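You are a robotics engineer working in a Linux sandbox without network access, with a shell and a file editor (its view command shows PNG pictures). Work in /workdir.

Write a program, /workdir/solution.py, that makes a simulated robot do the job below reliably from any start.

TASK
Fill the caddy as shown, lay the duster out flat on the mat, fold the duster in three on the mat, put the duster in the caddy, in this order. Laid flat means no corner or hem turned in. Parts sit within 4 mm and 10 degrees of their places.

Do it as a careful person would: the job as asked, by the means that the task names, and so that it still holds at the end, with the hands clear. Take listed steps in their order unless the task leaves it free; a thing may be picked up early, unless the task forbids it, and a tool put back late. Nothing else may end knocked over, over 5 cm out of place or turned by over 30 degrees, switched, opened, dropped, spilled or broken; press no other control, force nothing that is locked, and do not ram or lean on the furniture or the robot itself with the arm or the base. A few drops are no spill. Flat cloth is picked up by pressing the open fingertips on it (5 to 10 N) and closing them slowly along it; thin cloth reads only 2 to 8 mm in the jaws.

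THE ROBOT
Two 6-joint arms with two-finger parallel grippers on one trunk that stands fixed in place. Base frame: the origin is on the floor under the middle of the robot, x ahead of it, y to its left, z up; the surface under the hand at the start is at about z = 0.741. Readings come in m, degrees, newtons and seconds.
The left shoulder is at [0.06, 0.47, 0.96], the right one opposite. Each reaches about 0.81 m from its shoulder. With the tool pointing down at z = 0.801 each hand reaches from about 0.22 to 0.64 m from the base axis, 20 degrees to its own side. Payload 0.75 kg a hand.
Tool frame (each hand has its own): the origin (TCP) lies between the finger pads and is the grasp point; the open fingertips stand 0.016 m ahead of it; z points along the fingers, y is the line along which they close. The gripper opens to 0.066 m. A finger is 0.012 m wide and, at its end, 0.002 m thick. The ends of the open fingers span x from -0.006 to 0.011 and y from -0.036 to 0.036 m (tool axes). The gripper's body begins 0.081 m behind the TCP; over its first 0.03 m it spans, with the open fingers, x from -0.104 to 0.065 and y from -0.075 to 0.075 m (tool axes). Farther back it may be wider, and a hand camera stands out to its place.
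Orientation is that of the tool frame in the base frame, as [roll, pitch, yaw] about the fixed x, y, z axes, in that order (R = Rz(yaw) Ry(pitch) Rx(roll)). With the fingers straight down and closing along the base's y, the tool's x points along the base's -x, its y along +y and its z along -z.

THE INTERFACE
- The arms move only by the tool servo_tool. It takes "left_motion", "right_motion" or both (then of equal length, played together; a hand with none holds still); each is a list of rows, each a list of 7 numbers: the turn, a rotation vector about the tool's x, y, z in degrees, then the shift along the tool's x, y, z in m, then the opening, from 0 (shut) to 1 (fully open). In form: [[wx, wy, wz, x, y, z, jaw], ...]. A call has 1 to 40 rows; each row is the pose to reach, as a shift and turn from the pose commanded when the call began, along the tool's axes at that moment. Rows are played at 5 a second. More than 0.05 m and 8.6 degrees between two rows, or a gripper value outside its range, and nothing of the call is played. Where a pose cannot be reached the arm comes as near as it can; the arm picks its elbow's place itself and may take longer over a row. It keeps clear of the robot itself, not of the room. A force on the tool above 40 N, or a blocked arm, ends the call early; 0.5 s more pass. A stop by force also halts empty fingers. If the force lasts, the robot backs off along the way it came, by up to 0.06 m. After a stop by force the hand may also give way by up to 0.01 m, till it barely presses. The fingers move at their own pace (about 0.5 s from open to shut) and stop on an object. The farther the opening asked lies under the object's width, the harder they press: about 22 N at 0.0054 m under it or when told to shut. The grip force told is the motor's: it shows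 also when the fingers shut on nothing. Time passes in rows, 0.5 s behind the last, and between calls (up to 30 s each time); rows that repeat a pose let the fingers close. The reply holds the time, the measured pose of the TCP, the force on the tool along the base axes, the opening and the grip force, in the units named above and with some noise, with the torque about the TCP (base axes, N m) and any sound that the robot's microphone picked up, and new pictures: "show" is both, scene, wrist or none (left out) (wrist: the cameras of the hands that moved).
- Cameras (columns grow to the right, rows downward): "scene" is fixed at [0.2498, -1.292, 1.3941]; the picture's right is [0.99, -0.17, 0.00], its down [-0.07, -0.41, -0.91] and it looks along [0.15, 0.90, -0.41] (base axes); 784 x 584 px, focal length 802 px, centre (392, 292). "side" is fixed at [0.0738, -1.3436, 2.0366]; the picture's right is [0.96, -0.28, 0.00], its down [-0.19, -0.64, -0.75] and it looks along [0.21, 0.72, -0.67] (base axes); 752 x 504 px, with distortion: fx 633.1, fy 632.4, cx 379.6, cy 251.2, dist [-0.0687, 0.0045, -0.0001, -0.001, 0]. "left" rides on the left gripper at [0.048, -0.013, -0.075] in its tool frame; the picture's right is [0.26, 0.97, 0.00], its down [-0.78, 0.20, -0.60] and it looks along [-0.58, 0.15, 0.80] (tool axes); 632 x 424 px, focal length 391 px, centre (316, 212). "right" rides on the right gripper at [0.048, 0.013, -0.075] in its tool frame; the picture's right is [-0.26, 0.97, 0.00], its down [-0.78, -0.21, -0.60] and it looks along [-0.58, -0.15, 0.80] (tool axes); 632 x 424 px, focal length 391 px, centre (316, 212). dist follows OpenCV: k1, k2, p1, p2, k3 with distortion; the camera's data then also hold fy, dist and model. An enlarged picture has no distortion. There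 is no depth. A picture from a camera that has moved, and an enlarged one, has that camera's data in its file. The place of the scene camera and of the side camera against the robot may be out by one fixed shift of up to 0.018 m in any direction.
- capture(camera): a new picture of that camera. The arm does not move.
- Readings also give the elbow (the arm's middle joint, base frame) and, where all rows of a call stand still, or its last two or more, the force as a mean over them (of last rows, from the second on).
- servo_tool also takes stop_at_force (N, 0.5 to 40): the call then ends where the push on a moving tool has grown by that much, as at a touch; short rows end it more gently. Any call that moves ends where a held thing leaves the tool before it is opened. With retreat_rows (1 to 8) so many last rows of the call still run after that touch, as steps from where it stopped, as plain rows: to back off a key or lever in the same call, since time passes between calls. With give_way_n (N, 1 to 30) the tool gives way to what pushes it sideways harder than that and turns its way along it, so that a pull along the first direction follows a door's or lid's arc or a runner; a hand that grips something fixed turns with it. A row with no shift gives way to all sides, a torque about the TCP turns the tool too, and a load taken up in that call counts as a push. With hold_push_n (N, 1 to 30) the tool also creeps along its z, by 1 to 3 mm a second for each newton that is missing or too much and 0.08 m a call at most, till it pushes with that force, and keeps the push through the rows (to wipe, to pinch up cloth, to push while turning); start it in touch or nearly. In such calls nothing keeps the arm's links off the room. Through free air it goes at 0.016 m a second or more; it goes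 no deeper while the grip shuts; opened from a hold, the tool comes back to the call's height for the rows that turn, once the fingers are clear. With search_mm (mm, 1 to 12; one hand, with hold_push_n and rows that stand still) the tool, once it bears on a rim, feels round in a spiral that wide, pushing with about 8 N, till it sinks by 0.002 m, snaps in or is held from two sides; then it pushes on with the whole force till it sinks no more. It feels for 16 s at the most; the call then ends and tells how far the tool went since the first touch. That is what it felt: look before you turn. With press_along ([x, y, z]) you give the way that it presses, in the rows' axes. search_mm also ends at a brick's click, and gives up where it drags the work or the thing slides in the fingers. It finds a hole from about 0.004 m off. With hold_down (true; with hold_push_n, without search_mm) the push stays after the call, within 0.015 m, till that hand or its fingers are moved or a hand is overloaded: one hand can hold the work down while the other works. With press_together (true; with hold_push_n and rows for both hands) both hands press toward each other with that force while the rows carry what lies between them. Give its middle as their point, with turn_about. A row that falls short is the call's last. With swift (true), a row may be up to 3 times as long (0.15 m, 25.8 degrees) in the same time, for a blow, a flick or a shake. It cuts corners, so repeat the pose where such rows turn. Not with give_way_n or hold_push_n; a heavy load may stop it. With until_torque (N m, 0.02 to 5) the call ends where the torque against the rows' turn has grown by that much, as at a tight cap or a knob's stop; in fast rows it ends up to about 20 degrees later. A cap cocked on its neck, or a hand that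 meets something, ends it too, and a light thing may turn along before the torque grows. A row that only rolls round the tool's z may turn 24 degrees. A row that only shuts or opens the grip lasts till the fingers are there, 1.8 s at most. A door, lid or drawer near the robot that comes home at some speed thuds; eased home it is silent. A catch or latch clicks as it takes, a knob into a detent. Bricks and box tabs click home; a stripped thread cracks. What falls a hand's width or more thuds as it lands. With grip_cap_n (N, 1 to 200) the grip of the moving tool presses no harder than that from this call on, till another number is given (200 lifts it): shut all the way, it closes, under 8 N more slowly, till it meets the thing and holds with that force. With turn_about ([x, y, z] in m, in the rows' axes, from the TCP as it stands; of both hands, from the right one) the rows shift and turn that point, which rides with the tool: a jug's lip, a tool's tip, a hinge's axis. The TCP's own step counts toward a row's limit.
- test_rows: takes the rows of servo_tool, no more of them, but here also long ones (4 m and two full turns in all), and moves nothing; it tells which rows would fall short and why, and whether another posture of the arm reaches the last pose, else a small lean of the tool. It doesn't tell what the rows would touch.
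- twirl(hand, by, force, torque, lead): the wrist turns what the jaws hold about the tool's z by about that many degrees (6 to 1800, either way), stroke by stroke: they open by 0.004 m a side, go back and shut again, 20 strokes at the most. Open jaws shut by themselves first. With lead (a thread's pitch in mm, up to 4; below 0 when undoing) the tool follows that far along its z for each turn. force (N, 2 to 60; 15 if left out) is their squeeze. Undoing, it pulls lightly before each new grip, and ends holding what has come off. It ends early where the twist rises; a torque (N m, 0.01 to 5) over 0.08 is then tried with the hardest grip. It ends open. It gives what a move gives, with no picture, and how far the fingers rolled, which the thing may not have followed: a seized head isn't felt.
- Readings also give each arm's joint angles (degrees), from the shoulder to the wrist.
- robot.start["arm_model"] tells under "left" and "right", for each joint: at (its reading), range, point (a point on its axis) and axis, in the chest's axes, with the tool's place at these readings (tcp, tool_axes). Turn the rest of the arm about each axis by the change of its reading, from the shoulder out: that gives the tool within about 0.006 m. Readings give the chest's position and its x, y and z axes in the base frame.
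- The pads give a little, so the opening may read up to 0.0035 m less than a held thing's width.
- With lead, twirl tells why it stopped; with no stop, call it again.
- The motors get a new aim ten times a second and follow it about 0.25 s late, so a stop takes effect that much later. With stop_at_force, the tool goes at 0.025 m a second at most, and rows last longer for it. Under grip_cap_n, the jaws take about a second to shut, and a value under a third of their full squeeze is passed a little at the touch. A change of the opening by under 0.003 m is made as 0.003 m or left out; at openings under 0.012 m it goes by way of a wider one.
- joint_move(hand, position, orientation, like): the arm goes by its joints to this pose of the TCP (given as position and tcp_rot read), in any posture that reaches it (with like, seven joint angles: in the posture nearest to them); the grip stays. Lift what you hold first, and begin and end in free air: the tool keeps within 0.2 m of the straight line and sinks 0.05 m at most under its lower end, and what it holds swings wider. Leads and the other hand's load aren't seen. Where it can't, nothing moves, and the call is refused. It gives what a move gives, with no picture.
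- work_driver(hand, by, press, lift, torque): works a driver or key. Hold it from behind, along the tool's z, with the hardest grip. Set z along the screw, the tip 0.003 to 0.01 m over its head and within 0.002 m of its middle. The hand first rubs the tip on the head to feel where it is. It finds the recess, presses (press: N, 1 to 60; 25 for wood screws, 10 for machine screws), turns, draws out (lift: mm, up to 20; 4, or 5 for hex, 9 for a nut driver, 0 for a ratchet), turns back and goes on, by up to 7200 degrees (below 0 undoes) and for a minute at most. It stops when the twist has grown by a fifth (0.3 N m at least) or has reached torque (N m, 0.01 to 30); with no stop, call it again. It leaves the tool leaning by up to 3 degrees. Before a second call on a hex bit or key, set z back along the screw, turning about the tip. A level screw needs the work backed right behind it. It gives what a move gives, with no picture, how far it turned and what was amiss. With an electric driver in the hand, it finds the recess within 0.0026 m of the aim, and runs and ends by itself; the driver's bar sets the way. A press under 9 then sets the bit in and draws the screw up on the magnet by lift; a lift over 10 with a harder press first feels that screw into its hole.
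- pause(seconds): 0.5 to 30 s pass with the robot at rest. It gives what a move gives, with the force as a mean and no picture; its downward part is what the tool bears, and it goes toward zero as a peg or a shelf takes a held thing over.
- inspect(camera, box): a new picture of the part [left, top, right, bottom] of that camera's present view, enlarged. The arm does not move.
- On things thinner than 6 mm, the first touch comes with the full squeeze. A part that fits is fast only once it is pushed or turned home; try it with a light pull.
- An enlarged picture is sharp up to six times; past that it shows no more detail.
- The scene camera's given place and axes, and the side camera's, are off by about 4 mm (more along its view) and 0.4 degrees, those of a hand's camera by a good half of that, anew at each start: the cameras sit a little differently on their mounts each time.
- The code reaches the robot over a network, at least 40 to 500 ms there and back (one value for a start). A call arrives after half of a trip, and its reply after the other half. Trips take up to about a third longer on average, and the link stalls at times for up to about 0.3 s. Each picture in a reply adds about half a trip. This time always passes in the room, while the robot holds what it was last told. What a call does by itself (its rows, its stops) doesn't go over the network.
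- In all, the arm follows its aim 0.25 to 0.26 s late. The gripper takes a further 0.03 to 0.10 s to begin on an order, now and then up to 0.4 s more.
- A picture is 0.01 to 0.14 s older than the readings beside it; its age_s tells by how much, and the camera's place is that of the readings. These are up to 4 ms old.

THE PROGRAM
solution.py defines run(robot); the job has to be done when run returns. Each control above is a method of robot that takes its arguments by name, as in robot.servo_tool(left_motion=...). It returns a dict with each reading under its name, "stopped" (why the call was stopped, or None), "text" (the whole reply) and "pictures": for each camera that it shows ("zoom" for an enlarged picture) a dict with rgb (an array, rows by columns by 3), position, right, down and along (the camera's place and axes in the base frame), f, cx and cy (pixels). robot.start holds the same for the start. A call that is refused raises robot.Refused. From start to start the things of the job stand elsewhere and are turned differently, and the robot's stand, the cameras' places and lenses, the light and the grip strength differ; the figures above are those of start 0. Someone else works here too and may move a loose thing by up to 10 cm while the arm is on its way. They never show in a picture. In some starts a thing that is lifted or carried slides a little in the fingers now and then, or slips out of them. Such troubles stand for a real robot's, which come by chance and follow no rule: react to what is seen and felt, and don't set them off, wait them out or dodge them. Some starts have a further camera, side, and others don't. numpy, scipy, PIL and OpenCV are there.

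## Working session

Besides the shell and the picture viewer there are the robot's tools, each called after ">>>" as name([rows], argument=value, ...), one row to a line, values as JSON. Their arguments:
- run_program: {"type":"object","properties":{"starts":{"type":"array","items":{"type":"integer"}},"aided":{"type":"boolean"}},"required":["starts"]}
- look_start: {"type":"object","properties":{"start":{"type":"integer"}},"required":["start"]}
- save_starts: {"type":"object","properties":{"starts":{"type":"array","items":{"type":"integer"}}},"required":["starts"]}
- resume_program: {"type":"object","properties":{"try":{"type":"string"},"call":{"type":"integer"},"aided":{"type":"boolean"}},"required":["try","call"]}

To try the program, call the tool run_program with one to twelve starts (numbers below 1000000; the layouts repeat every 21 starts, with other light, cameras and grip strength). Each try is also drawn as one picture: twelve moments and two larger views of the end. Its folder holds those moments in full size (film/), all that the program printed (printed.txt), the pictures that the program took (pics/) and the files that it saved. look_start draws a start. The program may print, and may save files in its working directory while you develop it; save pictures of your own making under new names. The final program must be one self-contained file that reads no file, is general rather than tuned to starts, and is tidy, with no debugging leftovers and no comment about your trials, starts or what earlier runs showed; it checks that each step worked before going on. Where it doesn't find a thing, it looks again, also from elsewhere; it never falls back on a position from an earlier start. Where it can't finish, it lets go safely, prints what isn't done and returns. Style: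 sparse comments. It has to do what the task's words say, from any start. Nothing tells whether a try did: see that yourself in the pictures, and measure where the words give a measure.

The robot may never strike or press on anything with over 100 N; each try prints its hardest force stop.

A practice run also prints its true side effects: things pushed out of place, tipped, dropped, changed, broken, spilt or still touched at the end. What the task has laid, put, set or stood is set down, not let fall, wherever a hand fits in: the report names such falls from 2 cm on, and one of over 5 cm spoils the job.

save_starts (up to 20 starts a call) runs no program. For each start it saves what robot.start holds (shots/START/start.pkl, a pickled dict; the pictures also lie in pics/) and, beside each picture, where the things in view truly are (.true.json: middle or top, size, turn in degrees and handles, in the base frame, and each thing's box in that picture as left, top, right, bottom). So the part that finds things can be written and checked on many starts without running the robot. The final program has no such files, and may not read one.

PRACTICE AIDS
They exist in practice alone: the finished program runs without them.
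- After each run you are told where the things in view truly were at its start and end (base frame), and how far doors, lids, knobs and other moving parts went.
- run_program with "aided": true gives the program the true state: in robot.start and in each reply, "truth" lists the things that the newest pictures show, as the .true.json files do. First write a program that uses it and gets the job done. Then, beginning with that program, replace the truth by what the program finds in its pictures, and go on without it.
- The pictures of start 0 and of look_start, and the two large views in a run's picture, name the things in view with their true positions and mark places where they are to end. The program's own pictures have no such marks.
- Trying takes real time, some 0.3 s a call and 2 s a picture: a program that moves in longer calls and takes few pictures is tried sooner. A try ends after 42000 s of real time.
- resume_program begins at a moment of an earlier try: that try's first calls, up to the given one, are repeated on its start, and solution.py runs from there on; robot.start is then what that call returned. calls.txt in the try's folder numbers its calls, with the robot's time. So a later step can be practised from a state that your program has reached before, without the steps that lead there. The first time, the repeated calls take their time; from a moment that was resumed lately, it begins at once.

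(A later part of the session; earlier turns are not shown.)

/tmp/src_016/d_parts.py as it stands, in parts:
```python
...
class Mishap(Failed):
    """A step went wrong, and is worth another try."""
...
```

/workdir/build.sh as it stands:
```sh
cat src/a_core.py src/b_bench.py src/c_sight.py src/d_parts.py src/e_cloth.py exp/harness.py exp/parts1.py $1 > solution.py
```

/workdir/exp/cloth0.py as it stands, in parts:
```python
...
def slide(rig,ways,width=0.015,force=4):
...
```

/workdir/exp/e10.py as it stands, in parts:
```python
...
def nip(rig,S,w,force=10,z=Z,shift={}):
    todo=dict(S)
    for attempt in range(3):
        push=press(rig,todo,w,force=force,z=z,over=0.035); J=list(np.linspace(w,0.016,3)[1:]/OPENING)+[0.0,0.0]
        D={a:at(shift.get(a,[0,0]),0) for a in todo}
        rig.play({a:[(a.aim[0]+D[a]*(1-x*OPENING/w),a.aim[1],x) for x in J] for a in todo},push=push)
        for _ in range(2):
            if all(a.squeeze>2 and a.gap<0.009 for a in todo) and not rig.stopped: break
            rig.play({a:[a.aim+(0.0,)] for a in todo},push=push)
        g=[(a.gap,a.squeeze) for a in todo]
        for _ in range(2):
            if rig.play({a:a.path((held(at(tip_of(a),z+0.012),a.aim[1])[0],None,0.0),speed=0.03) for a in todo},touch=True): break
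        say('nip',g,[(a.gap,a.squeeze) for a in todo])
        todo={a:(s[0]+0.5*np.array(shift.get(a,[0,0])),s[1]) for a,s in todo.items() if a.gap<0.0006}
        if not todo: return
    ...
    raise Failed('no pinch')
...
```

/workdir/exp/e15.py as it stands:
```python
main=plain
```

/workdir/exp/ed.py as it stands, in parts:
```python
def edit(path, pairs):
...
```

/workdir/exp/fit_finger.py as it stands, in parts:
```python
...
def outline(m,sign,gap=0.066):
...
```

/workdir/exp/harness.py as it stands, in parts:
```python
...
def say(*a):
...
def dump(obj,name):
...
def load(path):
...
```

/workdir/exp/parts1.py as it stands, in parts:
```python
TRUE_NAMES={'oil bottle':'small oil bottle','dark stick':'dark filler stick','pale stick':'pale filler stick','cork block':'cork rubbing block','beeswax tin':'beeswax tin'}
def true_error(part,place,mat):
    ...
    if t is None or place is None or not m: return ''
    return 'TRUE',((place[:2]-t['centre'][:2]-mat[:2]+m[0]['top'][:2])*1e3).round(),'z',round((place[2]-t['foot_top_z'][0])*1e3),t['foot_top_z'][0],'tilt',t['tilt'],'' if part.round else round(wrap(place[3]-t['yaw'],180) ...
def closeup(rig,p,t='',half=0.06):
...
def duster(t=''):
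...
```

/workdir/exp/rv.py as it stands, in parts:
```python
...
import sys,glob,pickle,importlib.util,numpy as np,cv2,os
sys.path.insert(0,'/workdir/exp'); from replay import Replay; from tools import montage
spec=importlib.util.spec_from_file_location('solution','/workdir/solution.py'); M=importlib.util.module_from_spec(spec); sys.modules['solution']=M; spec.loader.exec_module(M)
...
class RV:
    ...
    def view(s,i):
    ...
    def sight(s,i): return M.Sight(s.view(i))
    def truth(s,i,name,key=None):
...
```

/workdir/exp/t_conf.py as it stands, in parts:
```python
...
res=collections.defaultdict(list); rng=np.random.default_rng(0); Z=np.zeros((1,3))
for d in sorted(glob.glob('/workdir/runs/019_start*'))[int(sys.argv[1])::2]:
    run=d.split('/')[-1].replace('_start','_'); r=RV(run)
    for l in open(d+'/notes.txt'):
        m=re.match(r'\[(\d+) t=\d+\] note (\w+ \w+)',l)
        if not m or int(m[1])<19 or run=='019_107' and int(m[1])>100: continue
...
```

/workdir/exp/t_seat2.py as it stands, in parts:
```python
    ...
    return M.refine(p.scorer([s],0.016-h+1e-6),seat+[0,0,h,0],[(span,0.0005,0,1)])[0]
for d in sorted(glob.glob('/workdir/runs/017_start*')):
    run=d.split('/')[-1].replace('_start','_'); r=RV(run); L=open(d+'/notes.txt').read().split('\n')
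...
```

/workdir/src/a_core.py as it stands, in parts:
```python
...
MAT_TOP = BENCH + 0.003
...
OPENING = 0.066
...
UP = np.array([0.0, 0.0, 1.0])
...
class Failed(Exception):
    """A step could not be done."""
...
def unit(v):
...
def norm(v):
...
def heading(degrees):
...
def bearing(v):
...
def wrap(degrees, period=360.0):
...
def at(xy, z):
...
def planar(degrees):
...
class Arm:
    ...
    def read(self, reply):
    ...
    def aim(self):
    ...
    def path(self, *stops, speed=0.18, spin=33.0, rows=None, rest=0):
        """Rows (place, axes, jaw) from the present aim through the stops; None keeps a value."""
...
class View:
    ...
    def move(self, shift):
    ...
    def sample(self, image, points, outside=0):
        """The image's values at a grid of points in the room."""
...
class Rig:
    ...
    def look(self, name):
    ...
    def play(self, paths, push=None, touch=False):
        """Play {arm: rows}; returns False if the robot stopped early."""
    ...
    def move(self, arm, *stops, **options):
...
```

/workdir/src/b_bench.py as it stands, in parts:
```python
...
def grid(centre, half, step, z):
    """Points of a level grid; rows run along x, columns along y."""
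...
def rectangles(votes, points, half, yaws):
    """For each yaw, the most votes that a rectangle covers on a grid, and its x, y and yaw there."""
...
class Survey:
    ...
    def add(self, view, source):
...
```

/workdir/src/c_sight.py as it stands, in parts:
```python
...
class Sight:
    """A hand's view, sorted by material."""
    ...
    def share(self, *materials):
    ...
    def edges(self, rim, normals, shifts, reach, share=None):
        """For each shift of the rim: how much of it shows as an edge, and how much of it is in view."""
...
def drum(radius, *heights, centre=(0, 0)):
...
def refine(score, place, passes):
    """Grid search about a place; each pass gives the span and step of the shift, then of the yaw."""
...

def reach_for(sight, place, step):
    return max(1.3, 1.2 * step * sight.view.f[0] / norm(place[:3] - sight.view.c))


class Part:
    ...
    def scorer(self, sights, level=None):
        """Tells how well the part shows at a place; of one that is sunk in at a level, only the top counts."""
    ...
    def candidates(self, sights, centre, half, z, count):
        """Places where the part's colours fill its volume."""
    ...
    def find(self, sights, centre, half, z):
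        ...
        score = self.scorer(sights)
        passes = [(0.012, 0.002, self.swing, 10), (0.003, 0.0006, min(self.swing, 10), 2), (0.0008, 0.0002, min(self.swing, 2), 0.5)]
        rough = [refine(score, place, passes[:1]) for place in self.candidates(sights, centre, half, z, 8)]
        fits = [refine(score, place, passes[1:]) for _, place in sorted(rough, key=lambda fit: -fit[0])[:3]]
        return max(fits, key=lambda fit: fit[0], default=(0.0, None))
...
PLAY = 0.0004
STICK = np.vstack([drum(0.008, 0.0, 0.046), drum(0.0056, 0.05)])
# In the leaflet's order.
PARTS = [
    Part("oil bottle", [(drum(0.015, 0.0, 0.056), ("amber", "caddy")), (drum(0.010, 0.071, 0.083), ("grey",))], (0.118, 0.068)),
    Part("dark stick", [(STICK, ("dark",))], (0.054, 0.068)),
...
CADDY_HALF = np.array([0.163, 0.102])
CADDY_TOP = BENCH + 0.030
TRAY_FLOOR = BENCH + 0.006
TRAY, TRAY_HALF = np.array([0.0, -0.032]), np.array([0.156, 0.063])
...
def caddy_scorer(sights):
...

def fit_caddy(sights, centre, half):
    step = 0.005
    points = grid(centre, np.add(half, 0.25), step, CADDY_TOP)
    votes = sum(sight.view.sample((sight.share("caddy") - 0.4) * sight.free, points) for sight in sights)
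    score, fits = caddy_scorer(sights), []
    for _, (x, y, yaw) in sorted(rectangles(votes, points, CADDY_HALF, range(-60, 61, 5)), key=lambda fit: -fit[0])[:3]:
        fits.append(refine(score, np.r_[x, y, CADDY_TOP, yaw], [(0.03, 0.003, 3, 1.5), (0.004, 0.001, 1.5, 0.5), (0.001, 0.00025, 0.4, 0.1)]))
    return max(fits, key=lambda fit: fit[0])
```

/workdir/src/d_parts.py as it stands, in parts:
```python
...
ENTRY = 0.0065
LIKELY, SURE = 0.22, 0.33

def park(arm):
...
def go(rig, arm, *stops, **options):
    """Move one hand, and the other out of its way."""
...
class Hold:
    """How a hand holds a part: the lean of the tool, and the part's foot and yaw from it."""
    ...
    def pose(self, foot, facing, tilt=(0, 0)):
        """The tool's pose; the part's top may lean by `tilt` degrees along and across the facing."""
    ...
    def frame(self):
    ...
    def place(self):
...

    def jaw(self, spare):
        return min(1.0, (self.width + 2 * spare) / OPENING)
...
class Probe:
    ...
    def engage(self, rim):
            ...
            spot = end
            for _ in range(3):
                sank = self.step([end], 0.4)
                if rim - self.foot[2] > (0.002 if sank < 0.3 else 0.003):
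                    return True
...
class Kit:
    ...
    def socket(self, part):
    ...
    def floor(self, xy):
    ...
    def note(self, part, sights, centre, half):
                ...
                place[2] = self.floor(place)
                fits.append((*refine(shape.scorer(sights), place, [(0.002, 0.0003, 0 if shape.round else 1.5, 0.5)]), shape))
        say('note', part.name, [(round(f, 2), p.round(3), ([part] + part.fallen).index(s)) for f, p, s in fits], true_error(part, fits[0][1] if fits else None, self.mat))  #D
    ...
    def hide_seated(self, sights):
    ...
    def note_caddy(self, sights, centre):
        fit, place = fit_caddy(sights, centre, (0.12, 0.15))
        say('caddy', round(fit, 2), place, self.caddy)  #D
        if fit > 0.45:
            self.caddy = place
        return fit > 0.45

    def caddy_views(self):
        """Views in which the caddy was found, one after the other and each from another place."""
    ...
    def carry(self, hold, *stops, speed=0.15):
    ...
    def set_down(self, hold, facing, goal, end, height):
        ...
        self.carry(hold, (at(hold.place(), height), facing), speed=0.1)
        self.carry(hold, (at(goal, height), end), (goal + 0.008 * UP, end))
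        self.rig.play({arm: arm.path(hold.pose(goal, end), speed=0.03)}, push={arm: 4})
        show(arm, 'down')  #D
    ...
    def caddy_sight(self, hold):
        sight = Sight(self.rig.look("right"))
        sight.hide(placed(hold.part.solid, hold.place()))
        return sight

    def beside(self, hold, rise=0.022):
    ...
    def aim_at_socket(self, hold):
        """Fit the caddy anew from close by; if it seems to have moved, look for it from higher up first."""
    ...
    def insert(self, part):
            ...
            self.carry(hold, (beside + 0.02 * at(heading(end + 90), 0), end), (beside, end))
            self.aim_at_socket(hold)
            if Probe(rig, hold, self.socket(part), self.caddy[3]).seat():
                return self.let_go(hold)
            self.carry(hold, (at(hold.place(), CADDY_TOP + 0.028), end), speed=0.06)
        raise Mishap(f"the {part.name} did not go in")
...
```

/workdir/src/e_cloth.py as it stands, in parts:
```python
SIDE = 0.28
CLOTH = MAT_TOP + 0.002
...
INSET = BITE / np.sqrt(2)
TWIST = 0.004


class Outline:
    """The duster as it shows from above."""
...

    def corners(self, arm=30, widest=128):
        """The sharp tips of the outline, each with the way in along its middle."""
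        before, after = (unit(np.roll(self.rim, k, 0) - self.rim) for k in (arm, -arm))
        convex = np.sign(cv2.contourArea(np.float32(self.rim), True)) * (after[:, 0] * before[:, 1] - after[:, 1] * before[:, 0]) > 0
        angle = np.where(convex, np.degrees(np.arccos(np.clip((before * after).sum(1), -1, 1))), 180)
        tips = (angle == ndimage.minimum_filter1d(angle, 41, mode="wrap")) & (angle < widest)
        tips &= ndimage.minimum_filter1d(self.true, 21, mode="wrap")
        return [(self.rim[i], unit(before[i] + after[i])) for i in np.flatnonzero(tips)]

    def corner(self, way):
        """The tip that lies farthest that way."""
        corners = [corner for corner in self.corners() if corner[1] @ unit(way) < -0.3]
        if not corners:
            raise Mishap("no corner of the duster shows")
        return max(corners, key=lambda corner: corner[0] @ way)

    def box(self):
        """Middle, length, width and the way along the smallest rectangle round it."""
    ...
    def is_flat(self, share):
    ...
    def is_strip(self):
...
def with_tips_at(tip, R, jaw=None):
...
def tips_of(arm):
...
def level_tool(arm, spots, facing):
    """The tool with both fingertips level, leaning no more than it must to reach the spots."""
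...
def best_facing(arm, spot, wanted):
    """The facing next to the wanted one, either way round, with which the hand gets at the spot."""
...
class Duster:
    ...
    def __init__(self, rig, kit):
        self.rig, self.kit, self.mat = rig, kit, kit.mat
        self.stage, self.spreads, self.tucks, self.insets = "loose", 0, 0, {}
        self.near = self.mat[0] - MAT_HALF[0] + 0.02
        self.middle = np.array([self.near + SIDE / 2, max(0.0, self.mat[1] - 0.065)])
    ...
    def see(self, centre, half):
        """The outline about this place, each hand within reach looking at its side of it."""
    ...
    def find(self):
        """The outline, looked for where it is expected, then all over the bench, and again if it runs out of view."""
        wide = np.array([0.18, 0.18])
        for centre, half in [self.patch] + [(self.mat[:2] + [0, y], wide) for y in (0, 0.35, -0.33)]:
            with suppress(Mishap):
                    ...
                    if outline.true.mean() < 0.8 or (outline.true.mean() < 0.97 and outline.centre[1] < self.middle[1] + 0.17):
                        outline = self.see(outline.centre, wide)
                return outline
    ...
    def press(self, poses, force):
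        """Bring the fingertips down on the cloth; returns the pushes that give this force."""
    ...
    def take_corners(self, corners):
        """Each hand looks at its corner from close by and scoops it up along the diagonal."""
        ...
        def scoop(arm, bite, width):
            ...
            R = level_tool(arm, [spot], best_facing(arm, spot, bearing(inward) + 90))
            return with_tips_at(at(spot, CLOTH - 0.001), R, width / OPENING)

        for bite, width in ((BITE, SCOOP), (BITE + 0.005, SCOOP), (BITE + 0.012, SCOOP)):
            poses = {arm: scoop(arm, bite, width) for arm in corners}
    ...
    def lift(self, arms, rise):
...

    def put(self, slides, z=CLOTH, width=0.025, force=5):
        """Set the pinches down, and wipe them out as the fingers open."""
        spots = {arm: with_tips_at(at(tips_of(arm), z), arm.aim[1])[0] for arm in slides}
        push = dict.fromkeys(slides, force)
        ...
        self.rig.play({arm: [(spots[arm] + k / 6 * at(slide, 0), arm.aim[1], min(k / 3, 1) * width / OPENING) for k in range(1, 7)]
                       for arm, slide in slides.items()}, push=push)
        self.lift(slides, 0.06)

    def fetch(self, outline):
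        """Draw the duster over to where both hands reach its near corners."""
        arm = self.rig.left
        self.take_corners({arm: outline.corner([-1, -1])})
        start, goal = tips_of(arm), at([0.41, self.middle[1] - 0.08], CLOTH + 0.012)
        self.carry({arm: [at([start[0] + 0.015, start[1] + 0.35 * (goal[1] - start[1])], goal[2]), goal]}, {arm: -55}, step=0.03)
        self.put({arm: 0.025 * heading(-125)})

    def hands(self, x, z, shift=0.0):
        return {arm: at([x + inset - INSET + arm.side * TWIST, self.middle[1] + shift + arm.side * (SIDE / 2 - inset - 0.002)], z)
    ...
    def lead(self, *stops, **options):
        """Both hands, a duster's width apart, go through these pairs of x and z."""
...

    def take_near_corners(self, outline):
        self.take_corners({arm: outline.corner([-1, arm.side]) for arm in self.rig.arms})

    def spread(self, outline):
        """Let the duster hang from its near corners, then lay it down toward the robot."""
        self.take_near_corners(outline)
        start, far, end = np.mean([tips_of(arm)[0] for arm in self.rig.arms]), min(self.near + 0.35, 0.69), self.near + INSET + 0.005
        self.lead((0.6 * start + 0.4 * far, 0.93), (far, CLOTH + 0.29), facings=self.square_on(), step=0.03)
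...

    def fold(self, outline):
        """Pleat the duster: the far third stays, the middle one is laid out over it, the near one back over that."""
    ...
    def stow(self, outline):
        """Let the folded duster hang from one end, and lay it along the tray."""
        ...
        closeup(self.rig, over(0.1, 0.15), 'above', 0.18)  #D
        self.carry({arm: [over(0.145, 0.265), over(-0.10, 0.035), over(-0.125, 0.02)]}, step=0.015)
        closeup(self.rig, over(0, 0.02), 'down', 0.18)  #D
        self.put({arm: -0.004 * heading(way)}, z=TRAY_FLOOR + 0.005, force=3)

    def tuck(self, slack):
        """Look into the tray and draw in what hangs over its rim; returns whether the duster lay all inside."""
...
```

```bash
cd /workdir && rm -rf src_bak_019 && cp -r src src_bak_019 && cat > /tmp/ed1.py <<'E'
import sys; sys.path.insert(0,'/workdir/exp'); from ed import edit
edit('src/c_sight.py',[
('''def reach_for(sight''','''# A last pass that only scores, with an eye for blurred edges.
JUDGE = (0, 0.002, 0, 1)


def reach_for(sight'''),
('''        passes = [(0.012, 0.002, self.swing, 10), (0.003, 0.0006, min(self.swing, 10), 2), (0.0008, 0.0002, min(self.swing, 2), 0.5)]
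        rough = [refine(score, place, passes[:1]) for place in self.candidates(sights, centre, half, z, 8)]
''','''        passes = [(0.012, 0.002, self.swing, 10) if self.fallen else (0.03, 0.003, self.swing, 10),
                  (0.003, 0.0006, min(self.swing, 10), 2), (0.0008, 0.0002, min(self.swing, 2), 0.5), JUDGE]
        rough = [refine(score, place, passes[:1]) for place in self.candidates(sights, centre, half, z, 8 if self.fallen else 4)]
'''),
('''[(drum(0.015, 0.0, 0.056), ("amber", "caddy")), (drum''','''[(BOTTLE, ("amber", "caddy")), (drum'''),
('''STICK = np''','''BOTTLE = np.vstack([drum(0.015, 0.0, 0.056), drum(0.009, 0.069)])
STICK = np'''),
('''def fit_caddy(sights, centre, half):
    step = 0.005
    points = grid(centre, np.add(half, 0.25), step, CADDY_TOP)
    votes = sum(sight.view.sample((sight.share("caddy") - 0.4) * sight.free, points) for sight in sights)
    score, fits = caddy_scorer(sights), []
    for _, (x, y, yaw) in sorted(rectangles(votes, points, CADDY_HALF, range(-60, 61, 5)), key=lambda fit: -fit[0])[:3]:
        fits.append(refine(score, np.r_[x, y, CADDY_TOP, yaw], [(0.03, 0.003, 3, 1.5), (0.004, 0.001, 1.5, 0.5), (0.001, 0.00025, 0.4, 0.1)]))
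    return max(fits, key=lambda fit: fit[0])
''','''def fit_caddy(sights, centre, last):
    """The caddy's place: about where it last was, or where its colour fills its outline."""
    points = grid(centre, (0.37, 0.40), 0.005, CADDY_TOP)
    votes = sum(sight.view.sample((sight.share("caddy") + 0.5 * sight.share("duster") - 0.4) * sight.free, points) for sight in sights)
    covers = sorted(rectangles(votes, points, CADDY_HALF, range(-60, 61, 5)), key=lambda fit: -fit[0])
    starts = [np.r_[x, y, CADDY_TOP, yaw] for _, (x, y, yaw) in covers[:3]] + [last] * (last is not None)
    passes = [(0.03, 0.003, 3, 1.5), (0.004, 0.001, 1.5, 0.5), (0.001, 0.00025, 0.4, 0.1), (0, 0.001, 0, 1)]
    return max((refine(caddy_scorer(sights), start, passes) for start in starts), key=lambda fit: fit[0])
'''),
])
edit('src/d_parts.py',[
('LIKELY, SURE = 0.22, 0.33','LIKELY, SURE = 0.30, 0.45'),
('[(0.002, 0.0003, 0 if shape.round else 1.5, 0.5)]), shape))','[(0.002, 0.0003, 0 if shape.round else 1.5, 0.5), JUDGE]), shape))'),
('fit_caddy(sights, centre, (0.12, 0.15))','fit_caddy(sights, centre, self.caddy)'),
])
E
python /tmp/ed1.py && sh build.sh exp/e15.py && cat > exp/t_slide.py <<'E'
"""In-hand slide scores on the recorded pictures beside the socket."""
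import sys; sys.path.insert(0,'/workdir/exp')
from rv import *
import re,ast
out=[]
for d in sorted(glob.glob('/workdir/runs/019_start*')+glob.glob('/workdir/runs/017_start*')):
    run=d.split('/')[-1].replace('_start','_')
    try: r=RV(run)
    except Exception as e: print(run,e); continue
    part=None
    for l in open(d+'/notes.txt'):
        m=re.match(r'\[(\d+) t=\d+\] note (\w+ \w+)',l)
        if m: part=[q for q in M.PARTS if q.name==m[2]][0]
        m=re.match(r'\[(\d+) t=\d+\] offset (\S+) (\S+) \[(.*?)\] fit',l)
        if m: lean=float(m[2]); off=np.array(m[4].split(),float)/1e3; kind='grip'
        else:
            m=re.match(r'\[(\d+) t=\d+\] local caddy',l); kind='beside'
        if not m: continue
        i=int(m[1]); s=r.sight(i); h=M.Hold(r.rig.right,part,lean,90 if not part.round else 0); h.offset=off.copy()
        t=r.truth(i,M.TRUE_NAMES[part.name]); ts=h.place()[2]-t['foot_top_z'][0]
        sl=np.arange(-0.006,0.045,0.001); res=[]
        for st in (0.001,0.002):
            f=np.array([part.scorer([s])(h.place()-[0,0,x,0],M.at([0,0],0)+np.outer(np.arange(-4,4.1,1)/1e3,M.at(M.heading(h.place()[3]-h.twist),0)),st).max() for x in sl[::2]])
            g=part.scorer([s])(h.place(),-sl[:,None]*M.UP,st)
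            res+= [sl[g.argmax()]*1e3,g.max(),g[6],sl[::2][f.argmax()]*1e3,f.max()]
        out.append((run,i,kind,part.name,ts*1e3,*res))
pickle.dump(out,open('/tmp/slide.pkl','wb'))
E
time python exp/t_slide.py; python - <<'E'
import pickle,numpy as np
o=pickle.load(open('/tmp/slide.pkl','rb')); np.set_printoptions(precision=2,suppress=True,linewidth=170)
for kind in('grip','beside'):
  for n in sorted({x[3] for x in o}):
    a=np.array([x[4:] for x in o if x[2]==kind and x[3]==n and x[4]<15])
    print(kind,n,len(a),'true',np.percentile(a[:,0],[0,100]),'| 1mm sl',np.percentile(a[:,1],[0,5,50,95,100]),'fit',np.percentile(a[:,2],[0,50]),'| 2mm sl',np.percentile(a[:,6],[0,5,50,95,100]),'fit',np.percentile(a[:,7],[0,50]))
for x in o:
    if x[4]>8 or abs(x[10])>5: print(x[:4],np.array(x[4:]))
E
```

```text
grip beeswax tin 26 true [-3.    0.01] | 1mm sl [-6.  -2.  -0.5  2.   2. ] fit [0.36 0.42] | 2mm sl [-4. -1.  1.  3.  5.] fit [0.39 0.44]
grip cork block 24 true [-2.    0.01] | 1mm sl [-3.   -1.85  0.    1.85  2.  ] fit [0.29 0.48] | 2mm sl [-4.   -3.85 -1.    1.    2.  ] fit [0.46 0.52]
grip dark stick 28 true [-2.  0.] | 1mm sl [-6. -6. -1.  3.  3.] fit [0.36 0.48] | 2mm sl [-6.   -3.3   0.5   4.65  5.  ] fit [0.45 0.55]
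grip oil bottle 24 true [-1.    0.01] | 1mm sl [-3.   -2.85  0.    2.    3.  ] fit [0.14 0.24] | 2mm sl [-2. -2.  0.  2.  2.] fit [0.2  0.39]
grip pale stick 25 true [-2.    0.01] | 1mm sl [-6. -5. -2.  0.  1.] fit [0.27 0.47] | 2mm sl [-5. -3. -1.  1.  3.] fit [0.39 0.53]
beside beeswax tin 37 true [-4.01  3.71] | 1mm sl [-5.  -3.2  0.   6.2  7. ] fit [0.13 0.21] | 2mm sl [-5.  -5.   3.   6.2 14. ] fit [0.22 0.3 ]
beside cork block 38 true [-4.16  4.35] | 1mm sl [-2.  -2.   0.   7.6 12. ] fit [0.2  0.41] | 2mm sl [-4.   -2.    0.5   6.45 10.  ] fit [0.33 0.44]
beside dark stick 54 true [-3.3   4.43] | 1mm sl [-6.   -6.   -2.    2.35  7.  ] fit [0.1  0.33] | 2mm sl [-6. -4. -1.  4.  8.] fit [0.19 0.38]
beside oil bottle 40 true [-3.85  4.5 ] | 1mm sl [-4.   -3.   -1.    4.05  5.  ] fit [0.08 0.18] | 2mm sl [-4. -3. -1.  4.  6.] fit [0.11 0.27]
beside pale stick 43 true [-3.44  5.25] | 1mm sl [-4.  -4.  -2.   5.6 12. ] fit [0.16 0.36] | 2mm sl [-4.  -3.   0.   6.6 19. ] fit [0.26 0.4 ]
('017_43', 69, 'beside', 'oil bottle') [4.48 5.   0.22 0.15 6.   0.25 6.   0.32 0.16 6.   0.32]
('017_43', 134, 'beside', 'dark stick') [4.43 7.   0.28 0.04 6.   0.31 8.   0.39 0.15 6.   0.36]
('017_43', 201, 'beside', 'pale stick') [ 1.17  7.    0.29  0.1  -6.    0.37 10.    0.42  0.37  8.    0.42]
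('017_43', 221, 'beside', 'pale stick') [ 1.22 12.    0.16 -0.01  2.    0.42 19.    0.38  0.15  6.    0.46]
('017_44', 253, 'beside', 'cork block') [3.31 5.   0.41 0.18 4.   0.41 6.   0.46 0.3  4.   0.46]
('017_46', 358, 'beside', 'cork block') [-0.01 12.    0.25  0.1  -6.    0.36 10.    0.33  0.19 -6.    0.46]
('017_46', 420, 'beside', 'cork block') [-0.16  7.    0.28 -0.02 -6.    0.32  9.    0.34  0.28 -4.    0.45]
('017_46', 494, 'beside', 'beeswax tin') [-1.64 -3.    0.19  0.15 -2.    0.19  6.    0.25  0.24 -4.    0.26]
('017_46', 561, 'beside', 'beeswax tin') [-3.75  7.    0.14  0.09 -4.    0.19  6.    0.22  0.17  6.    0.25]
('017_47', 231, 'beside', 'pale stick') [-1.73  6.    0.24  0.08 -2.    0.35  7.    0.42  0.32  6.    0.43]
('017_49', 179, 'beside', 'dark stick') [-1.28 -6.    0.27  0.08  0.    0.4  -6.    0.41  0.21 -4.    0.41]
('019_103', 177, 'beside', 'cork block') [4.35 5.   0.49 0.08 6.   0.47 6.   0.47 0.23 8.   0.48]
('019_104', 245, 'beside', 'beeswax tin') [ 2.86 -2.    0.17  0.15  2.    0.22 14.    0.25  0.22 -4.    0.28]
('019_107', 45, 'beside', 'oil bottle') [35.98 35.    0.24  0.03 38.    0.19 35.    0.35  0.05 36.    0.31]
('019_107', 63, 'beside', 'oil bottle') [40.72 -6.    0.13  0.07 -6.    0.13 37.    0.18  0.1  -6.    0.16]
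('019_107', 67, 'beside', 'oil bottle') [42.17 -6.    0.08  0.03 -4.    0.09 -5.    0.13  0.07 -6.    0.14]
('019_107', 86, 'beside', 'oil bottle') [39.31 34.    0.08  0.05 -6.    0.14 34.    0.17  0.08 32.    0.16]
('019_107', 90, 'beside', 'oil bottle') [41.05 -2.    0.08  0.05 -4.    0.09 36.    0.11  0.05 40.    0.11]
('019_109', 88, 'grip', 'dark stick') [-2.   -6.    0.36  0.23 -2.    0.54 -6.    0.57  0.31  0.    0.57]
('019_109', 91, 'beside', 'dark stick') [-3.3  -6.    0.25  0.16 -2.    0.38 -6.    0.37  0.22 -2.    0.39]
('019_109', 228, 'beside', 'beeswax tin') [-1.03 -1.    0.21  0.19  0.    0.21  7.    0.26  0.23 10.    0.26]
('019_111', 230, 'beside', 'beeswax tin') [1.6  2.   0.24 0.22 2.   0.23 6.   0.32 0.25 6.   0.32]
real	0m41.098s
user	0m40.724s
sys	0m0.408s
```

```bash
cd /workdir && cat > /tmp/ed2.py <<'E'
import sys; sys.path.insert(0,'/workdir/exp'); from ed import edit
edit('src/d_parts.py',[
('''    def jaw(self, spare):''','''    def has_slid(self, sight):
        """Whether the part hangs much lower in the fingers than it did; the hold is put right if so."""
        drops = np.arange(-0.004, self.part.height - self.part.grip + 0.012, 0.002)
        shifts = np.array([[x, 0, -drop] for drop in drops for x in np.arange(-0.004, 0.005, 0.002)])
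        fits = self.part.scorer([sight])(self.place(), shifts @ self.frame()[1].T, 0.002)
        slid = fits.max() > fits[shifts[:, 2] > -0.009].max() + 0.05
        say('slide', self.arm.name, shifts[fits.argmax()] * 1e3, round(fits.max(), 2), round(fits[shifts[:, 2] > -0.009].max(), 2), true_error(self.part, self.place(), np.zeros(3))[2:])  #D
        if slid:
            self.offset += shifts[fits.argmax()] + 0.002 * UP
        return slid

    def jaw(self, spare):'''),
('''        self.carry(hold, (at(goal, height), end), (goal + 0.008 * UP, end))
''','''        self.carry(hold, (at(goal, height), end), (goal + 0.025 * UP, end))
        hold.has_slid(Sight(self.rig.look(arm.name)))
        self.carry(hold, (goal + 0.008 * UP, end), speed=0.08)
'''),
('''        sight = Sight(self.rig.look("right"))
        sight.hide''','''        sight = Sight(self.rig.look("right"))
        if hold.has_slid(sight):
            raise Mishap(f"the {hold.part.name} has slid in the fingers")
        sight.hide'''),
('''        for _ in range(3):
            beside, end = self.beside(hold)
''','''        for attempt in range(3):
            (beside, end), socket = self.beside(hold), self.socket(part)
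'''),
('''            self.aim_at_socket(hold)
''','''            self.aim_at_socket(hold)
            if attempt and norm(self.socket(part) - socket) > 0.012:
                break
'''),
('''        if fit > 0.45:
            self.caddy = place
        return fit > 0.45''','''        if fit > 0.52:
            self.caddy = place
        return fit > 0.52'''),
])
edit('src/e_cloth.py',[
('''    def corners(self, arm=30, widest=128):
        """The sharp tips of the outline, each with the way in along its middle."""
        before, after = (unit(np.roll(self.rim, k, 0) - self.rim) for k in (arm, -arm))
        convex = np.sign(cv2.contourArea(np.float32(self.rim), True)) * (after[:, 0] * before[:, 1] - after[:, 1] * before[:, 0]) > 0
        angle = np.where(convex, np.degrees(np.arccos(np.clip((before * after).sum(1), -1, 1))), 180)
        tips = (angle == ndimage.minimum_filter1d(angle, 41, mode="wrap")) & (angle < widest)
        tips &= ndimage.minimum_filter1d(self.true, 21, mode="wrap")
        return [(self.rim[i], unit(before[i] + after[i])) for i in np.flatnonzero(tips)]

    def corner(self, way):
        """The tip that lies farthest that way."""
        corners = [corner for corner in self.corners() if corner[1] @ unit(way) < -0.3]
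        if not corners:
            raise Mishap("no corner of the duster shows")
        return max(corners, key=lambda corner: corner[0] @ way)
''','''    def corners(self, size=30):
        """The tips of the outline, each with the way in along its middle; one that curls up shows only on a larger scale."""
        sense, corners = np.sign(cv2.contourArea(np.float32(self.rim), True)), []
        for leg, widest in ((size, 112), (size + 28, 128), (size, 128)):
            before, after = (unit(np.roll(self.rim, k, 0) - self.rim) for k in (leg, -leg))
            convex = sense * (after[:, 0] * before[:, 1] - after[:, 1] * before[:, 0]) > 0
            angle = np.where(convex, np.degrees(np.arccos(np.clip((before * after).sum(1), -1, 1))), 180)
            tips = (angle == ndimage.minimum_filter1d(angle, 41, mode="wrap")) & (angle < widest)
            for i in np.flatnonzero(tips & ndimage.minimum_filter1d(self.true, 21, mode="wrap")):
                if all(norm(self.rim[i] - tip) > 0.035 for tip, _ in corners):
                    corners.append((self.rim[i], unit(before[i] + after[i])))
        return corners

    def corners_toward(self, way):
        """The tips that point that way, the farthest first."""
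        return sorted((corner for corner in self.corners() if corner[1] @ unit(way) < -0.3), key=lambda corner: -corner[0] @ way)

    def near_corners(self):
        """The near tips on the left and on the right, if they can be the ends of one hem."""
        pairs = product(self.corners_toward([-1, 1])[:2], self.corners_toward([-1, -1])[:2])
        return next(((left, right) for left, right in pairs if left[0][1] > right[0][1] + 0.15 and norm(left[0] - right[0]) < SIDE + 0.03), None)
'''),
('''        self.stage, self.spreads, self.tucks, self.insets = "loose", 0, 0, {}
''','''        self.stage, self.insets = "loose", {}
        self.spreads = self.tucks = self.setbacks = 0
'''),
('''        wide = np.array([0.18, 0.18])
        for centre, half in [self.patch] + [(self.mat[:2] + [0, y], wide) for y in (0, 0.35, -0.33)]:''',
'''        for centre, half in [self.patch] + [(self.mat[:2] + [0, y], WIDE) for y in (0, 0.35, -0.33)]:'''),
('self.see(outline.centre, wide)','self.see(outline.centre, WIDE)'),
('TWIST = 0.004\n','TWIST = 0.004\nWIDE = np.array([0.18, 0.18])\nSKIM = [0.003, 0.025]  #D\n'),
('''            return with_tips_at(at(spot, CLOTH - 0.001), R, width / OPENING)

        for bite''','''            return with_tips_at(at(spot, max(self.kit.floor(spot), MAT_TOP) + 0.001), R, width / OPENING)

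        for bite'''),
('''    def put(self, slides, z=CLOTH, width=0.025, force=5):
        """Set the pinches down, and wipe them out as the fingers open."""
''','''    def put(self, slides, z=CLOTH, width=0.025, force=5, skim=0.025):
        """Set the pinches down, wipe them out as the fingers open, and skim on to lay the tips flat."""
'''),
('''                       for arm, slide in slides.items()}, push=push)
        self.lift(slides, 0.06)
''','''                       for arm, slide in slides.items()}, push=push)
        if skim:
            height = 0.003
            height, skim = SKIM  #D
            self.rig.play({arm: arm.path(*((spots[arm] + at(slide + more * unit(slide), height),) for more in (0.003, skim)), speed=0.05)
                           for arm, slide in slides.items()}, touch=True)
            for arm in slides: say('skim', arm.name, ((arm.pose[0] - arm.aim[0]) * 1e3).round(1), arm.force.round(0))  #D
        self.lift(slides, 0.06)
'''),
('''    def fetch(self, outline):
        """Draw the duster over to where both hands reach its near corners."""
        arm = self.rig.left
        self.take_corners({arm: outline.corner([-1, -1])})
''','''    def fetch(self, corner):
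        """Draw the duster over to where both hands reach its near corners."""
        arm = self.rig.left
        self.take_corners({arm: corner})
'''),
('''    def hands(self, x, z, shift=0.0):''','''    def trail(self, arm):
        """Let the duster hang from one hand, and lay it out across the mat."""
        tail, end = at(self.middle + [0.09, -0.03 * arm.side], 1.1), at(self.middle + [-0.12, 0.13 * arm.side], CLOTH + 0.012)
        self.carry({arm: [at(tips_of(arm), 1.0), tail, at(0.2 * tail + 0.8 * end, 0.82), end]}, {arm: 45 * arm.side}, step=0.025)
        self.put({arm: 0.025 * unit([-1, arm.side])})

    def shake_out(self, outline):
        """Take whichever corner is best in reach, and trail the duster by it."""
        ways = [(norm(corner[0] - arm.shoulder[:2]) + (self.kit.floor(corner[0]) > MAT_TOP), arm, corner)
                for corner in outline.corners() for arm in self.rig.arms]
        if not ways:
            raise Mishap("no corner of the duster shows")
        _, arm, corner = sorted(ways, key=lambda way: way[0])[self.setbacks // 2 % min(len(ways), 3) - 1 if self.setbacks > 3 else 0]
        self.take_corners({arm: corner})
        self.trail(arm)

    def hands(self, x, z, shift=0.0):'''),
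('''    def take_near_corners(self, outline):
        self.take_corners({arm: outline.corner([-1, arm.side]) for arm in self.rig.arms})

    def spread(self, outline):''','''    def spread(self, corners):'''),
('''        self.take_near_corners(outline)
        start, far''','''        self.take_corners(zip(self.rig.arms, corners))
        start, far'''),
('def fold(self, outline):','def fold(self, corners):'),
('''        self.take_near_corners(outline)
        self.lead((start, CLOTH''','''        self.take_corners(zip(self.rig.arms, corners))
        self.lead((start, CLOTH'''),
('over(-0.10, 0.035), over(-0.125, 0.02)]','over(-0.085, 0.04), over(-0.108, 0.02)]'),
('self.put({arm: -0.004 * heading(way)}, z=TRAY_FLOOR + 0.005, force=3)','self.put({arm: -0.018 * heading(way)}, z=TRAY_FLOOR + 0.005, force=3, skim=0)'),
])
E
python /tmp/ed2.py && grep -n "def tuck" -A70 src/e_cloth.py | head -5
```

```text
351:    def tuck(self, slack):
352-        """Look into the tray and draw in what hangs over its rim; returns whether the duster lay all inside."""
353-        rig, arm = self.rig, self.rig.right
354-        sights = self.kit.hide_seated(next(self.kit.caddy_views(), []))
355-        tray, axes = self.kit.tray[:2], planar(self.kit.caddy[3])
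```

```bash
cd /workdir && python - <<'E'
s=open('src/e_cloth.py').read()
i=s.index('    def tuck(self, slack):')
s=s[:i]+'''    def tuck(self, slack):
        """Look into the tray and draw in what hangs over its rim; returns the stage that the duster was found at."""
        rig, arm = self.rig, self.rig.right
        sights = next(self.kit.caddy_views(), None)
        if not sights:
            raise Mishap("the caddy does not show")
        tray, axes = self.kit.tray[:2], planar(self.kit.caddy[3])
        try:
            outline = Outline(self.kit.hide_seated(sights), tray, (0.3, 0.25), CADDY_TOP + 0.002, ("duster",))
        except Mishap:
            return "loose"
        local = (outline.rim - tray) @ axes
        beyond = np.abs(local) - TRAY_HALF
        i, axis = np.unravel_index(beyond.argmax(), beyond.shape)
        say('tray', round(outline.area / SIDE ** 2, 3), local.min(0), local.max(0), outline.true.mean().round(2)); duster()  #D
        if not slack < beyond[i, axis] < 0.07:
            return "done" if beyond[i, axis] <= slack else "loose"
        spot = tray + axes @ np.clip(local[i], 0.025 - TRAY_HALF, TRAY_HALF - 0.025)
        p, R, _ = with_tips_at(at(spot, TRAY_FLOOR + 0.006), level_tool(arm, [spot], best_facing(arm, spot, self.kit.caddy[3])))
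        go(rig, arm, (at(p, 0.88), R, 0.0))
        push = self.press({arm: (p, R, 0.0)}, 3)
        stroke = min(beyond[i, axis] + 0.008, 0.05) * np.sign(local[i, axis]) * at(axes[:, axis], 0)
        rig.play({arm: arm.path((p - stroke,), speed=0.04)}, push=push)
        self.lift([arm], 0.08)
        return "stowed"

    def release(self):
        """Lay down what the hands still hold, and raise them open."""
        holding = [arm for arm in self.rig.arms if arm.jaw == 0 and arm.gap > 0.0005]
        if len(holding) == 1 and tips_of(holding[0])[2] > 0.82:
            idle = self.rig.arms[holding[0] is self.rig.left]
            self.rig.move(idle, (at(idle.aim[0], max(idle.aim[0][2], 0.9)),), park(idle))
            self.trail(holding[0])
        elif holding:
            self.carry({arm: [at(tips_of(arm), self.kit.floor(tips_of(arm)) + 0.014)] for arm in holding})
        self.rig.play({arm: arm.path((None, None, 1.0), (at(arm.aim[0], max(arm.aim[0][2], 0.86)),)) for arm in self.rig.arms})

    def step(self):
        """Do what the duster's looks call for, so that a spoilt step is done again."""
        if self.stage == "stowed":
            self.tucks += 1
            self.stage = self.tuck(0.003 + 0.002 * self.tucks)
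            return
        outline = self.find()
        middle, _, _, along = outline.box()
        corners, leads = outline.near_corners(), outline.corners_toward([-1, -1])
        self.patch = outline.centre, WIDE
        if self.stage == "folded" and outline.is_strip():
            self.stow(outline)
            self.stage, self.tucks = "stowed", 0
            return
        self.stage, stuck = "loose", self.setbacks % 3 == 2
        if corners and outline.is_flat(0.955 - 0.007 * self.spreads) and norm(middle - self.middle) < 0.035 and abs(wrap(bearing(along), 90)) < 10:
            dump((self.rig, self.kit, self), 'flat')  #D
            self.stage = "flat"
            self.fold(corners)
            self.stage, self.patch = "folded", (np.array([0.49, self.middle[1]]), np.array([0.08, 0.165]))
            dump((self.rig, self.kit, self), 'folded')  #D
        elif outline.centre[1] > self.middle[1] + 0.17 and leads and not stuck:
            self.fetch(leads[0])
            self.patch = self.middle + [0.01, 0.05], np.array([0.17, 0.19])
        elif corners and not stuck:
            self.spread(corners)
            self.patch, self.spreads = (self.middle, np.array([0.16, 0.165])), min(self.spreads + 1, 4)
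            self.setbacks += outline.area < 0.6 * SIDE ** 2
        else:
            self.shake_out(outline)
            self.patch = self.middle, WIDE
            self.setbacks += 1

    def finish(self):
        upset = False
        for _ in range(24):
            try:
                if upset:
                    self.release()
                upset = False
                self.step()
            except Mishap as mishap:
                print(mishap)
                say('MISHAP', mishap)  #D
                upset, self.setbacks = True, self.setbacks + 1
            if self.stage == "done":
                return
        raise Failed("the duster could not be brought further")
'''
s=s.replace("[self.setbacks // 2 % min(len(ways), 3) - 1 if self.setbacks > 3 else 0]","[self.setbacks // 3 % min(len(ways), 3)]")
open('src/e_cloth.py','w').write(s)
E
cat exp/e14.py; cat exp/t_out.py; cat exp/mock.py | head -80
```

```text
VAR={1:0,2:1,3:2,6:3,9:4,10:5,12:0,13:1,15:2,16:3,22:4,23:5}
def main(robot):
    k=VAR.get(START-63,0)
    V=dict(shift=[0,0,0,0.012,0.012,0.012][k],scoop=[(-0.005,0.045,5,12,1),(-0.005,0.06,4,14,0),(-0.005,0.035,6,12,1),(0.004,0.045,4,12,0),(0.004,0.04,4,12,1),(-0.004,0.045,5,12,1)][k])
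    rig=Rig(robot); mat,seen=survey_bench(rig); kit=Kit(rig,mat,seen); D=Duster(rig,kit); dump((rig,kit),'survey'); L,R=rig.arms; set_zoom(rig,mat)
    say('gauge',mat[:2]-truth('mat')['top'][:2],V)
    kit.note_caddy(gaze(rig,{R:(kit.caddy[:2]+[0,0.03],(0.16,0.08))},0.78),kit.caddy[:2],(0.1,0.1))
    stage=0
    for k in range(5):
        try:
            if stage==0: D.fetch(D.see(mat[:2]+[0.08,0.3],(0.16,0.15),[L])); stage=1
            if stage==1: D.spread(D.see(D.middle+[0.01,0.05],(0.17,0.19))); stage=2
            o=D.see(D.middle,(0.16,0.165))
            if o.area<0.93*SIDE**2: D.spread(o); continue
            dump((rig,kit),'flat'); D.fold(o,V); break
        except Mishap as e:
            say('MISHAP',e); rig.play({a:a.path((None,None,1.0),(at(a.aim[0],max(a.aim[0][2],0.86)),)) for a in rig.arms})
    o=D.see(np.array([0.49,D.middle[1]]),(0.08,0.165)); dump((rig,kit),'folded')
    tray=D.stow(o,V); Outline(gaze(rig,{R:(tray,(0.17,0.08))}),tray,(0.2,0.12)); duster('end')
import sys; sys.path.insert(0,'/workdir/exp')
from rv import *
# t_out.py cx,cy,half run:i,j ...
ims=[]
for a in sys.argv[2:]:
    c=[float(x) for x in sys.argv[1].split(',')]
    run,ii=a.split(':'); r=RV(run); S=[r.sight(int(i)) for i in ii.split(',')]
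    if len(S)==1: c=list(M.posture and (S[0].view.onto(np.array([300.,150.]),0.745)[:2]))+[0.09]
    o=M.Outline(S,np.array(c[:2]),(c[2],c[2]))
    for s in S:
        im=bgr(s.view); dots(im,s.view,np.c_[o.rim[::3],np.full(len(o.rim[::3]),0.747)],(255,0,0),1)
        for t,w in o.corners(30 if len(S)>1 else 20): dots(im,s.view,[np.r_[t,0.747],np.r_[t+0.01*w,0.747]],(0,0,255),3)
        cv2.putText(im,a,(5,20),0,0.6,(0,0,255),2); ims.append(im)
while len(ims)%3: ims.append(ims[0]*0)
cv2.imwrite('/tmp/a.png',cv2.resize(np.vstack([np.hstack(ims[k:k+3]) for k in range(0,len(ims),3)]),None,fx=0.85,fy=0.85,interpolation=cv2.INTER_AREA))
"""Kinematic stand-in with a painter's renderer: mock.py run START"""
import sys,os,pickle,numpy as np,importlib.util,cv2,gc,time
sys.path.insert(0,'/workdir/exp'); from replay import Replay
from scipy.spatial.transform import Rotation as Rot
N=['small oil bottle','dark filler stick','pale filler stick','cork rubbing block','beeswax tin']
COL=dict(amber=(105,58,22),grey=(66,67,69),dark=(60,42,33),tan=(170,135,88),lid=(60,119,90))
class Mock:
    class Refused(Exception): pass
    def __init__(s,d,M):
        s.R=Replay(d); s.start=s.R.start; s.n=18; s.M=M; s.last=s.start; s.pics=dict(s.start['pictures']); s.rig=None; s.shots=0
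        s.arms={k:M.Arm(k,s.start) for k in('left','right')}; s.T={}
        for l in s.R.log[:19]:
            for t in l[2].get('truth',[]): s.T[t['name']+('/top' if 'top' in t else '')]=t
        s.mat=np.array(s.T['mat/top']['top']); s.held={}; s.drops=0; s.calls=0
        s.parts={p:[np.r_[s.T[n]['centre'][:2],0.74],M.turn(np.radians(s.T[n]['yaw'])*M.UP)] for p,n in zip(M.PARTS,N)}
        s.caddy=np.r_[s.T['caddy']['centre'][:2],0.77,s.T['caddy']['yaw']+90]; s.cloth=np.array(s.T['duster']['own_corners']); s.cloth[:,2]=0.747
    def render(s,name):
        M=s.M; a=s.arms[name]; p,R=a.reading; C=R@a.eye[1]
        pic=dict(s.pics[name],position=p+R@a.eye[0],right=C[:,0],down=C[:,1],along=C[:,2]); v=s.rig.view(name,pic)
        im=np.full((424,632,3),(182,173,151),np.uint8)
        def fill(P,c):
            P=P[((P-v.c)@v.C[:,2])>0.01]
            if len(P)>2: cv2.fillConvexPoly(im,cv2.convexHull(np.clip(v.project(P)*8,-1e5,1e5).round().astype(np.int32)),c,cv2.LINE_AA,3)
        dense=lambda P:np.vstack([np.linspace(a,b,12) for a,b in zip(P,np.roll(P,1,0))])
        fill(dense(M.slab(M.MAT_HALF,0.743,centre=s.mat[:2])),(80,105,85)); fill(dense(M.placed(M.slab(M.CADDY_HALF,0),s.caddy)),(198,143,98))
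        fill(dense(M.placed(M.slab(M.TRAY_HALF,0,centre=M.TRAY),s.caddy)),(130,90,58))
        for q in M.PARTS: fill(M.placed(M.drum(q.half[0],0,centre=q.socket) if q.round else M.slab(q.half[::-1],0,centre=q.socket),s.caddy),(80,52,33))
        fill(dense(s.cloth),(199,172,60))
        for q,(c,A) in sorted(s.parts.items(),key=lambda x:-np.linalg.norm(x[1][0]-v.c)):
            for P,m in q.pieces:
                W=P@A.T+c
                if c[2]<0.76 and np.linalg.norm(c[:2]-M.placed(M.at(q.socket,0),s.caddy)[:2])<0.005: W[:,2]=np.maximum(W[:,2],0.77)
                fill(W,COL[m[0]])
        for side in(1,-1): fill(v.tool[0]+(M.FINGER*[0.85,0.9,1]+[0,v.gap/2+0.001,-0.001])*[1,side,1]@v.tool[1].T,(25,25,25))
        s.shots+=1; cv2.imwrite(f'{s.shots:03d}.jpg',im[:,:,::-1])
        return dict(pic,rgb=np.clip(im/s.rig.gain[name],0,255).astype(np.uint8))
    def __getattr__(s,name):
        M=s.M
        def call(**kw):
            if s.R.i<s.n:
                r=getattr(s.R,name)(**kw); s.pics.update(r['pictures'])
                if 'time' in r:
                    s.last=r
                    for a in s.arms.values(): a.read(r)
                return r
            s.rig=s.rig or [o for o in gc.get_objects() if isinstance(o,M.Rig)][0]; s.calls+=1
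            r=dict(s.last,stopped=None,pictures={}); dt=0.8
            if name=='inspect': return dict(r,pictures={'zoom':s.pics[kw['camera']]})
            if name=='capture': return dict(r,pictures={kw['camera']:s.render(kw['camera']) if kw['camera'] in s.arms else s.pics[kw['camera']]})
            released=[]
            for k,a in s.arms.items():
                rows=kw.get(k+'_motion'); b=getattr(s.rig,k)
                if rows:
                    assert len(rows)<=40 and np.isfinite(rows).all(); dt=0.8+0.2*len(rows)
                    p0,R0=b.told; q=a.q
                    for y in rows: q=a.inverse(p0+R0@y[3:6],R0@M.turn(np.radians(y[:3])),q)
                    if not 'search_mm' in kw: q=sys._getframe(2).f_locals['plans'][b][sys._getframe(2).f_locals['first']:][:40][-1][2] if 'plans' in sys._getframe(2).f_locals else sys._getframe(1).f_locals['plans'][b][sys._getframe(1).f_locals['first']:][:40][-1][2]
                    assert (q>a.limits[0]-0.02).all() and (q<a.limits[1]+0.02).all(),('limits',k,np.degrees(q))
                    p,R=a.forward(q); P,A=a.forward(q+b.offset); gap=y[6]*0.066; h=s.held.get(k)
                    if h and gap>h[3]+0.003:
                        released.append(s.held.pop(k)); h=None
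                    if not h and gap<0.005 and a.gap>0.01:
                        for part,(c,B) in s.parts.items():
                            l=B.T@(P+A@M.PAD-c)
                            if np.linalg.norm(l[:2])<0.013 and 0<l[2]<part.height+0.005: h=s.held[k]=(part,A.T@(c-P),A.T@B,np.ptp(part.solid@B.T@A[:,1]) if not part.round else 2*part.half[1])
                        if not h and P[2]<0.775: h=s.held[k]=('cloth',0,0,0.002)
                    if h:
                        gap=max(gap,h[3])
                        if h[0]!='cloth': s.parts[h[0]]=[P+A@h[1],A@h[2]]
                    r[k+'_position']=p; r[k+'_tcp_rot']=Rot.from_matrix(R).as_euler('xyz',degrees=True); r[k+'_joint angles']=np.insert(np.degrees(q),2,0)
                    r[k+'_finger_gap']=gap; r[k+'_gripper_force']=25*(y[6]<0.01); r[k+'_wrist_force']=r[k+'_mean force']=[0,0,13]; a.read(r)
            if any(h[0]=='cloth' for h in released):
                s.drops+=1; x0=s.mat[0]-0.165; y=max(0,s.mat[1]-0.065); box=lambda xa,xb,ya,yb:np.array([[xa,yb,.747],[xa,ya,.747],[xb,ya,.747],[xb,yb,.747]])
                P=s.rig.right.aim[0]
                s.cloth=box(x0+.07,x0+.33,y-.09,y+.17) if s.drops==1 else M.placed(M.slab((0.14,0.047),-0.02,centre=M.TRAY),s.caddy) if P[1]<-0.25 else box(.44,.535,y-.14,y+.14) if P[0]>0.42 else box(x0,x0+.28,y-.14,y+.14)
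            r['time']=s.last['time']+dt; s.last=r; return r
        return call
if __name__=='__main__':
    d=os.path.abspath(sys.argv[1]); t='/tmp/mock/x_start'+(sys.argv[2] if len(sys.argv)>2 else d.split('start')[-1]); os.system(f'rm -rf {t}; mkdir -p {t}'); os.chdir(t); open('notes.txt','w')
    spec=importlib.util.spec_from_file_location('solution','/workdir/solution.py'); M=importlib.util.module_from_spec(spec); sys.modules['solution']=M; spec.loader.exec_module(M)
```

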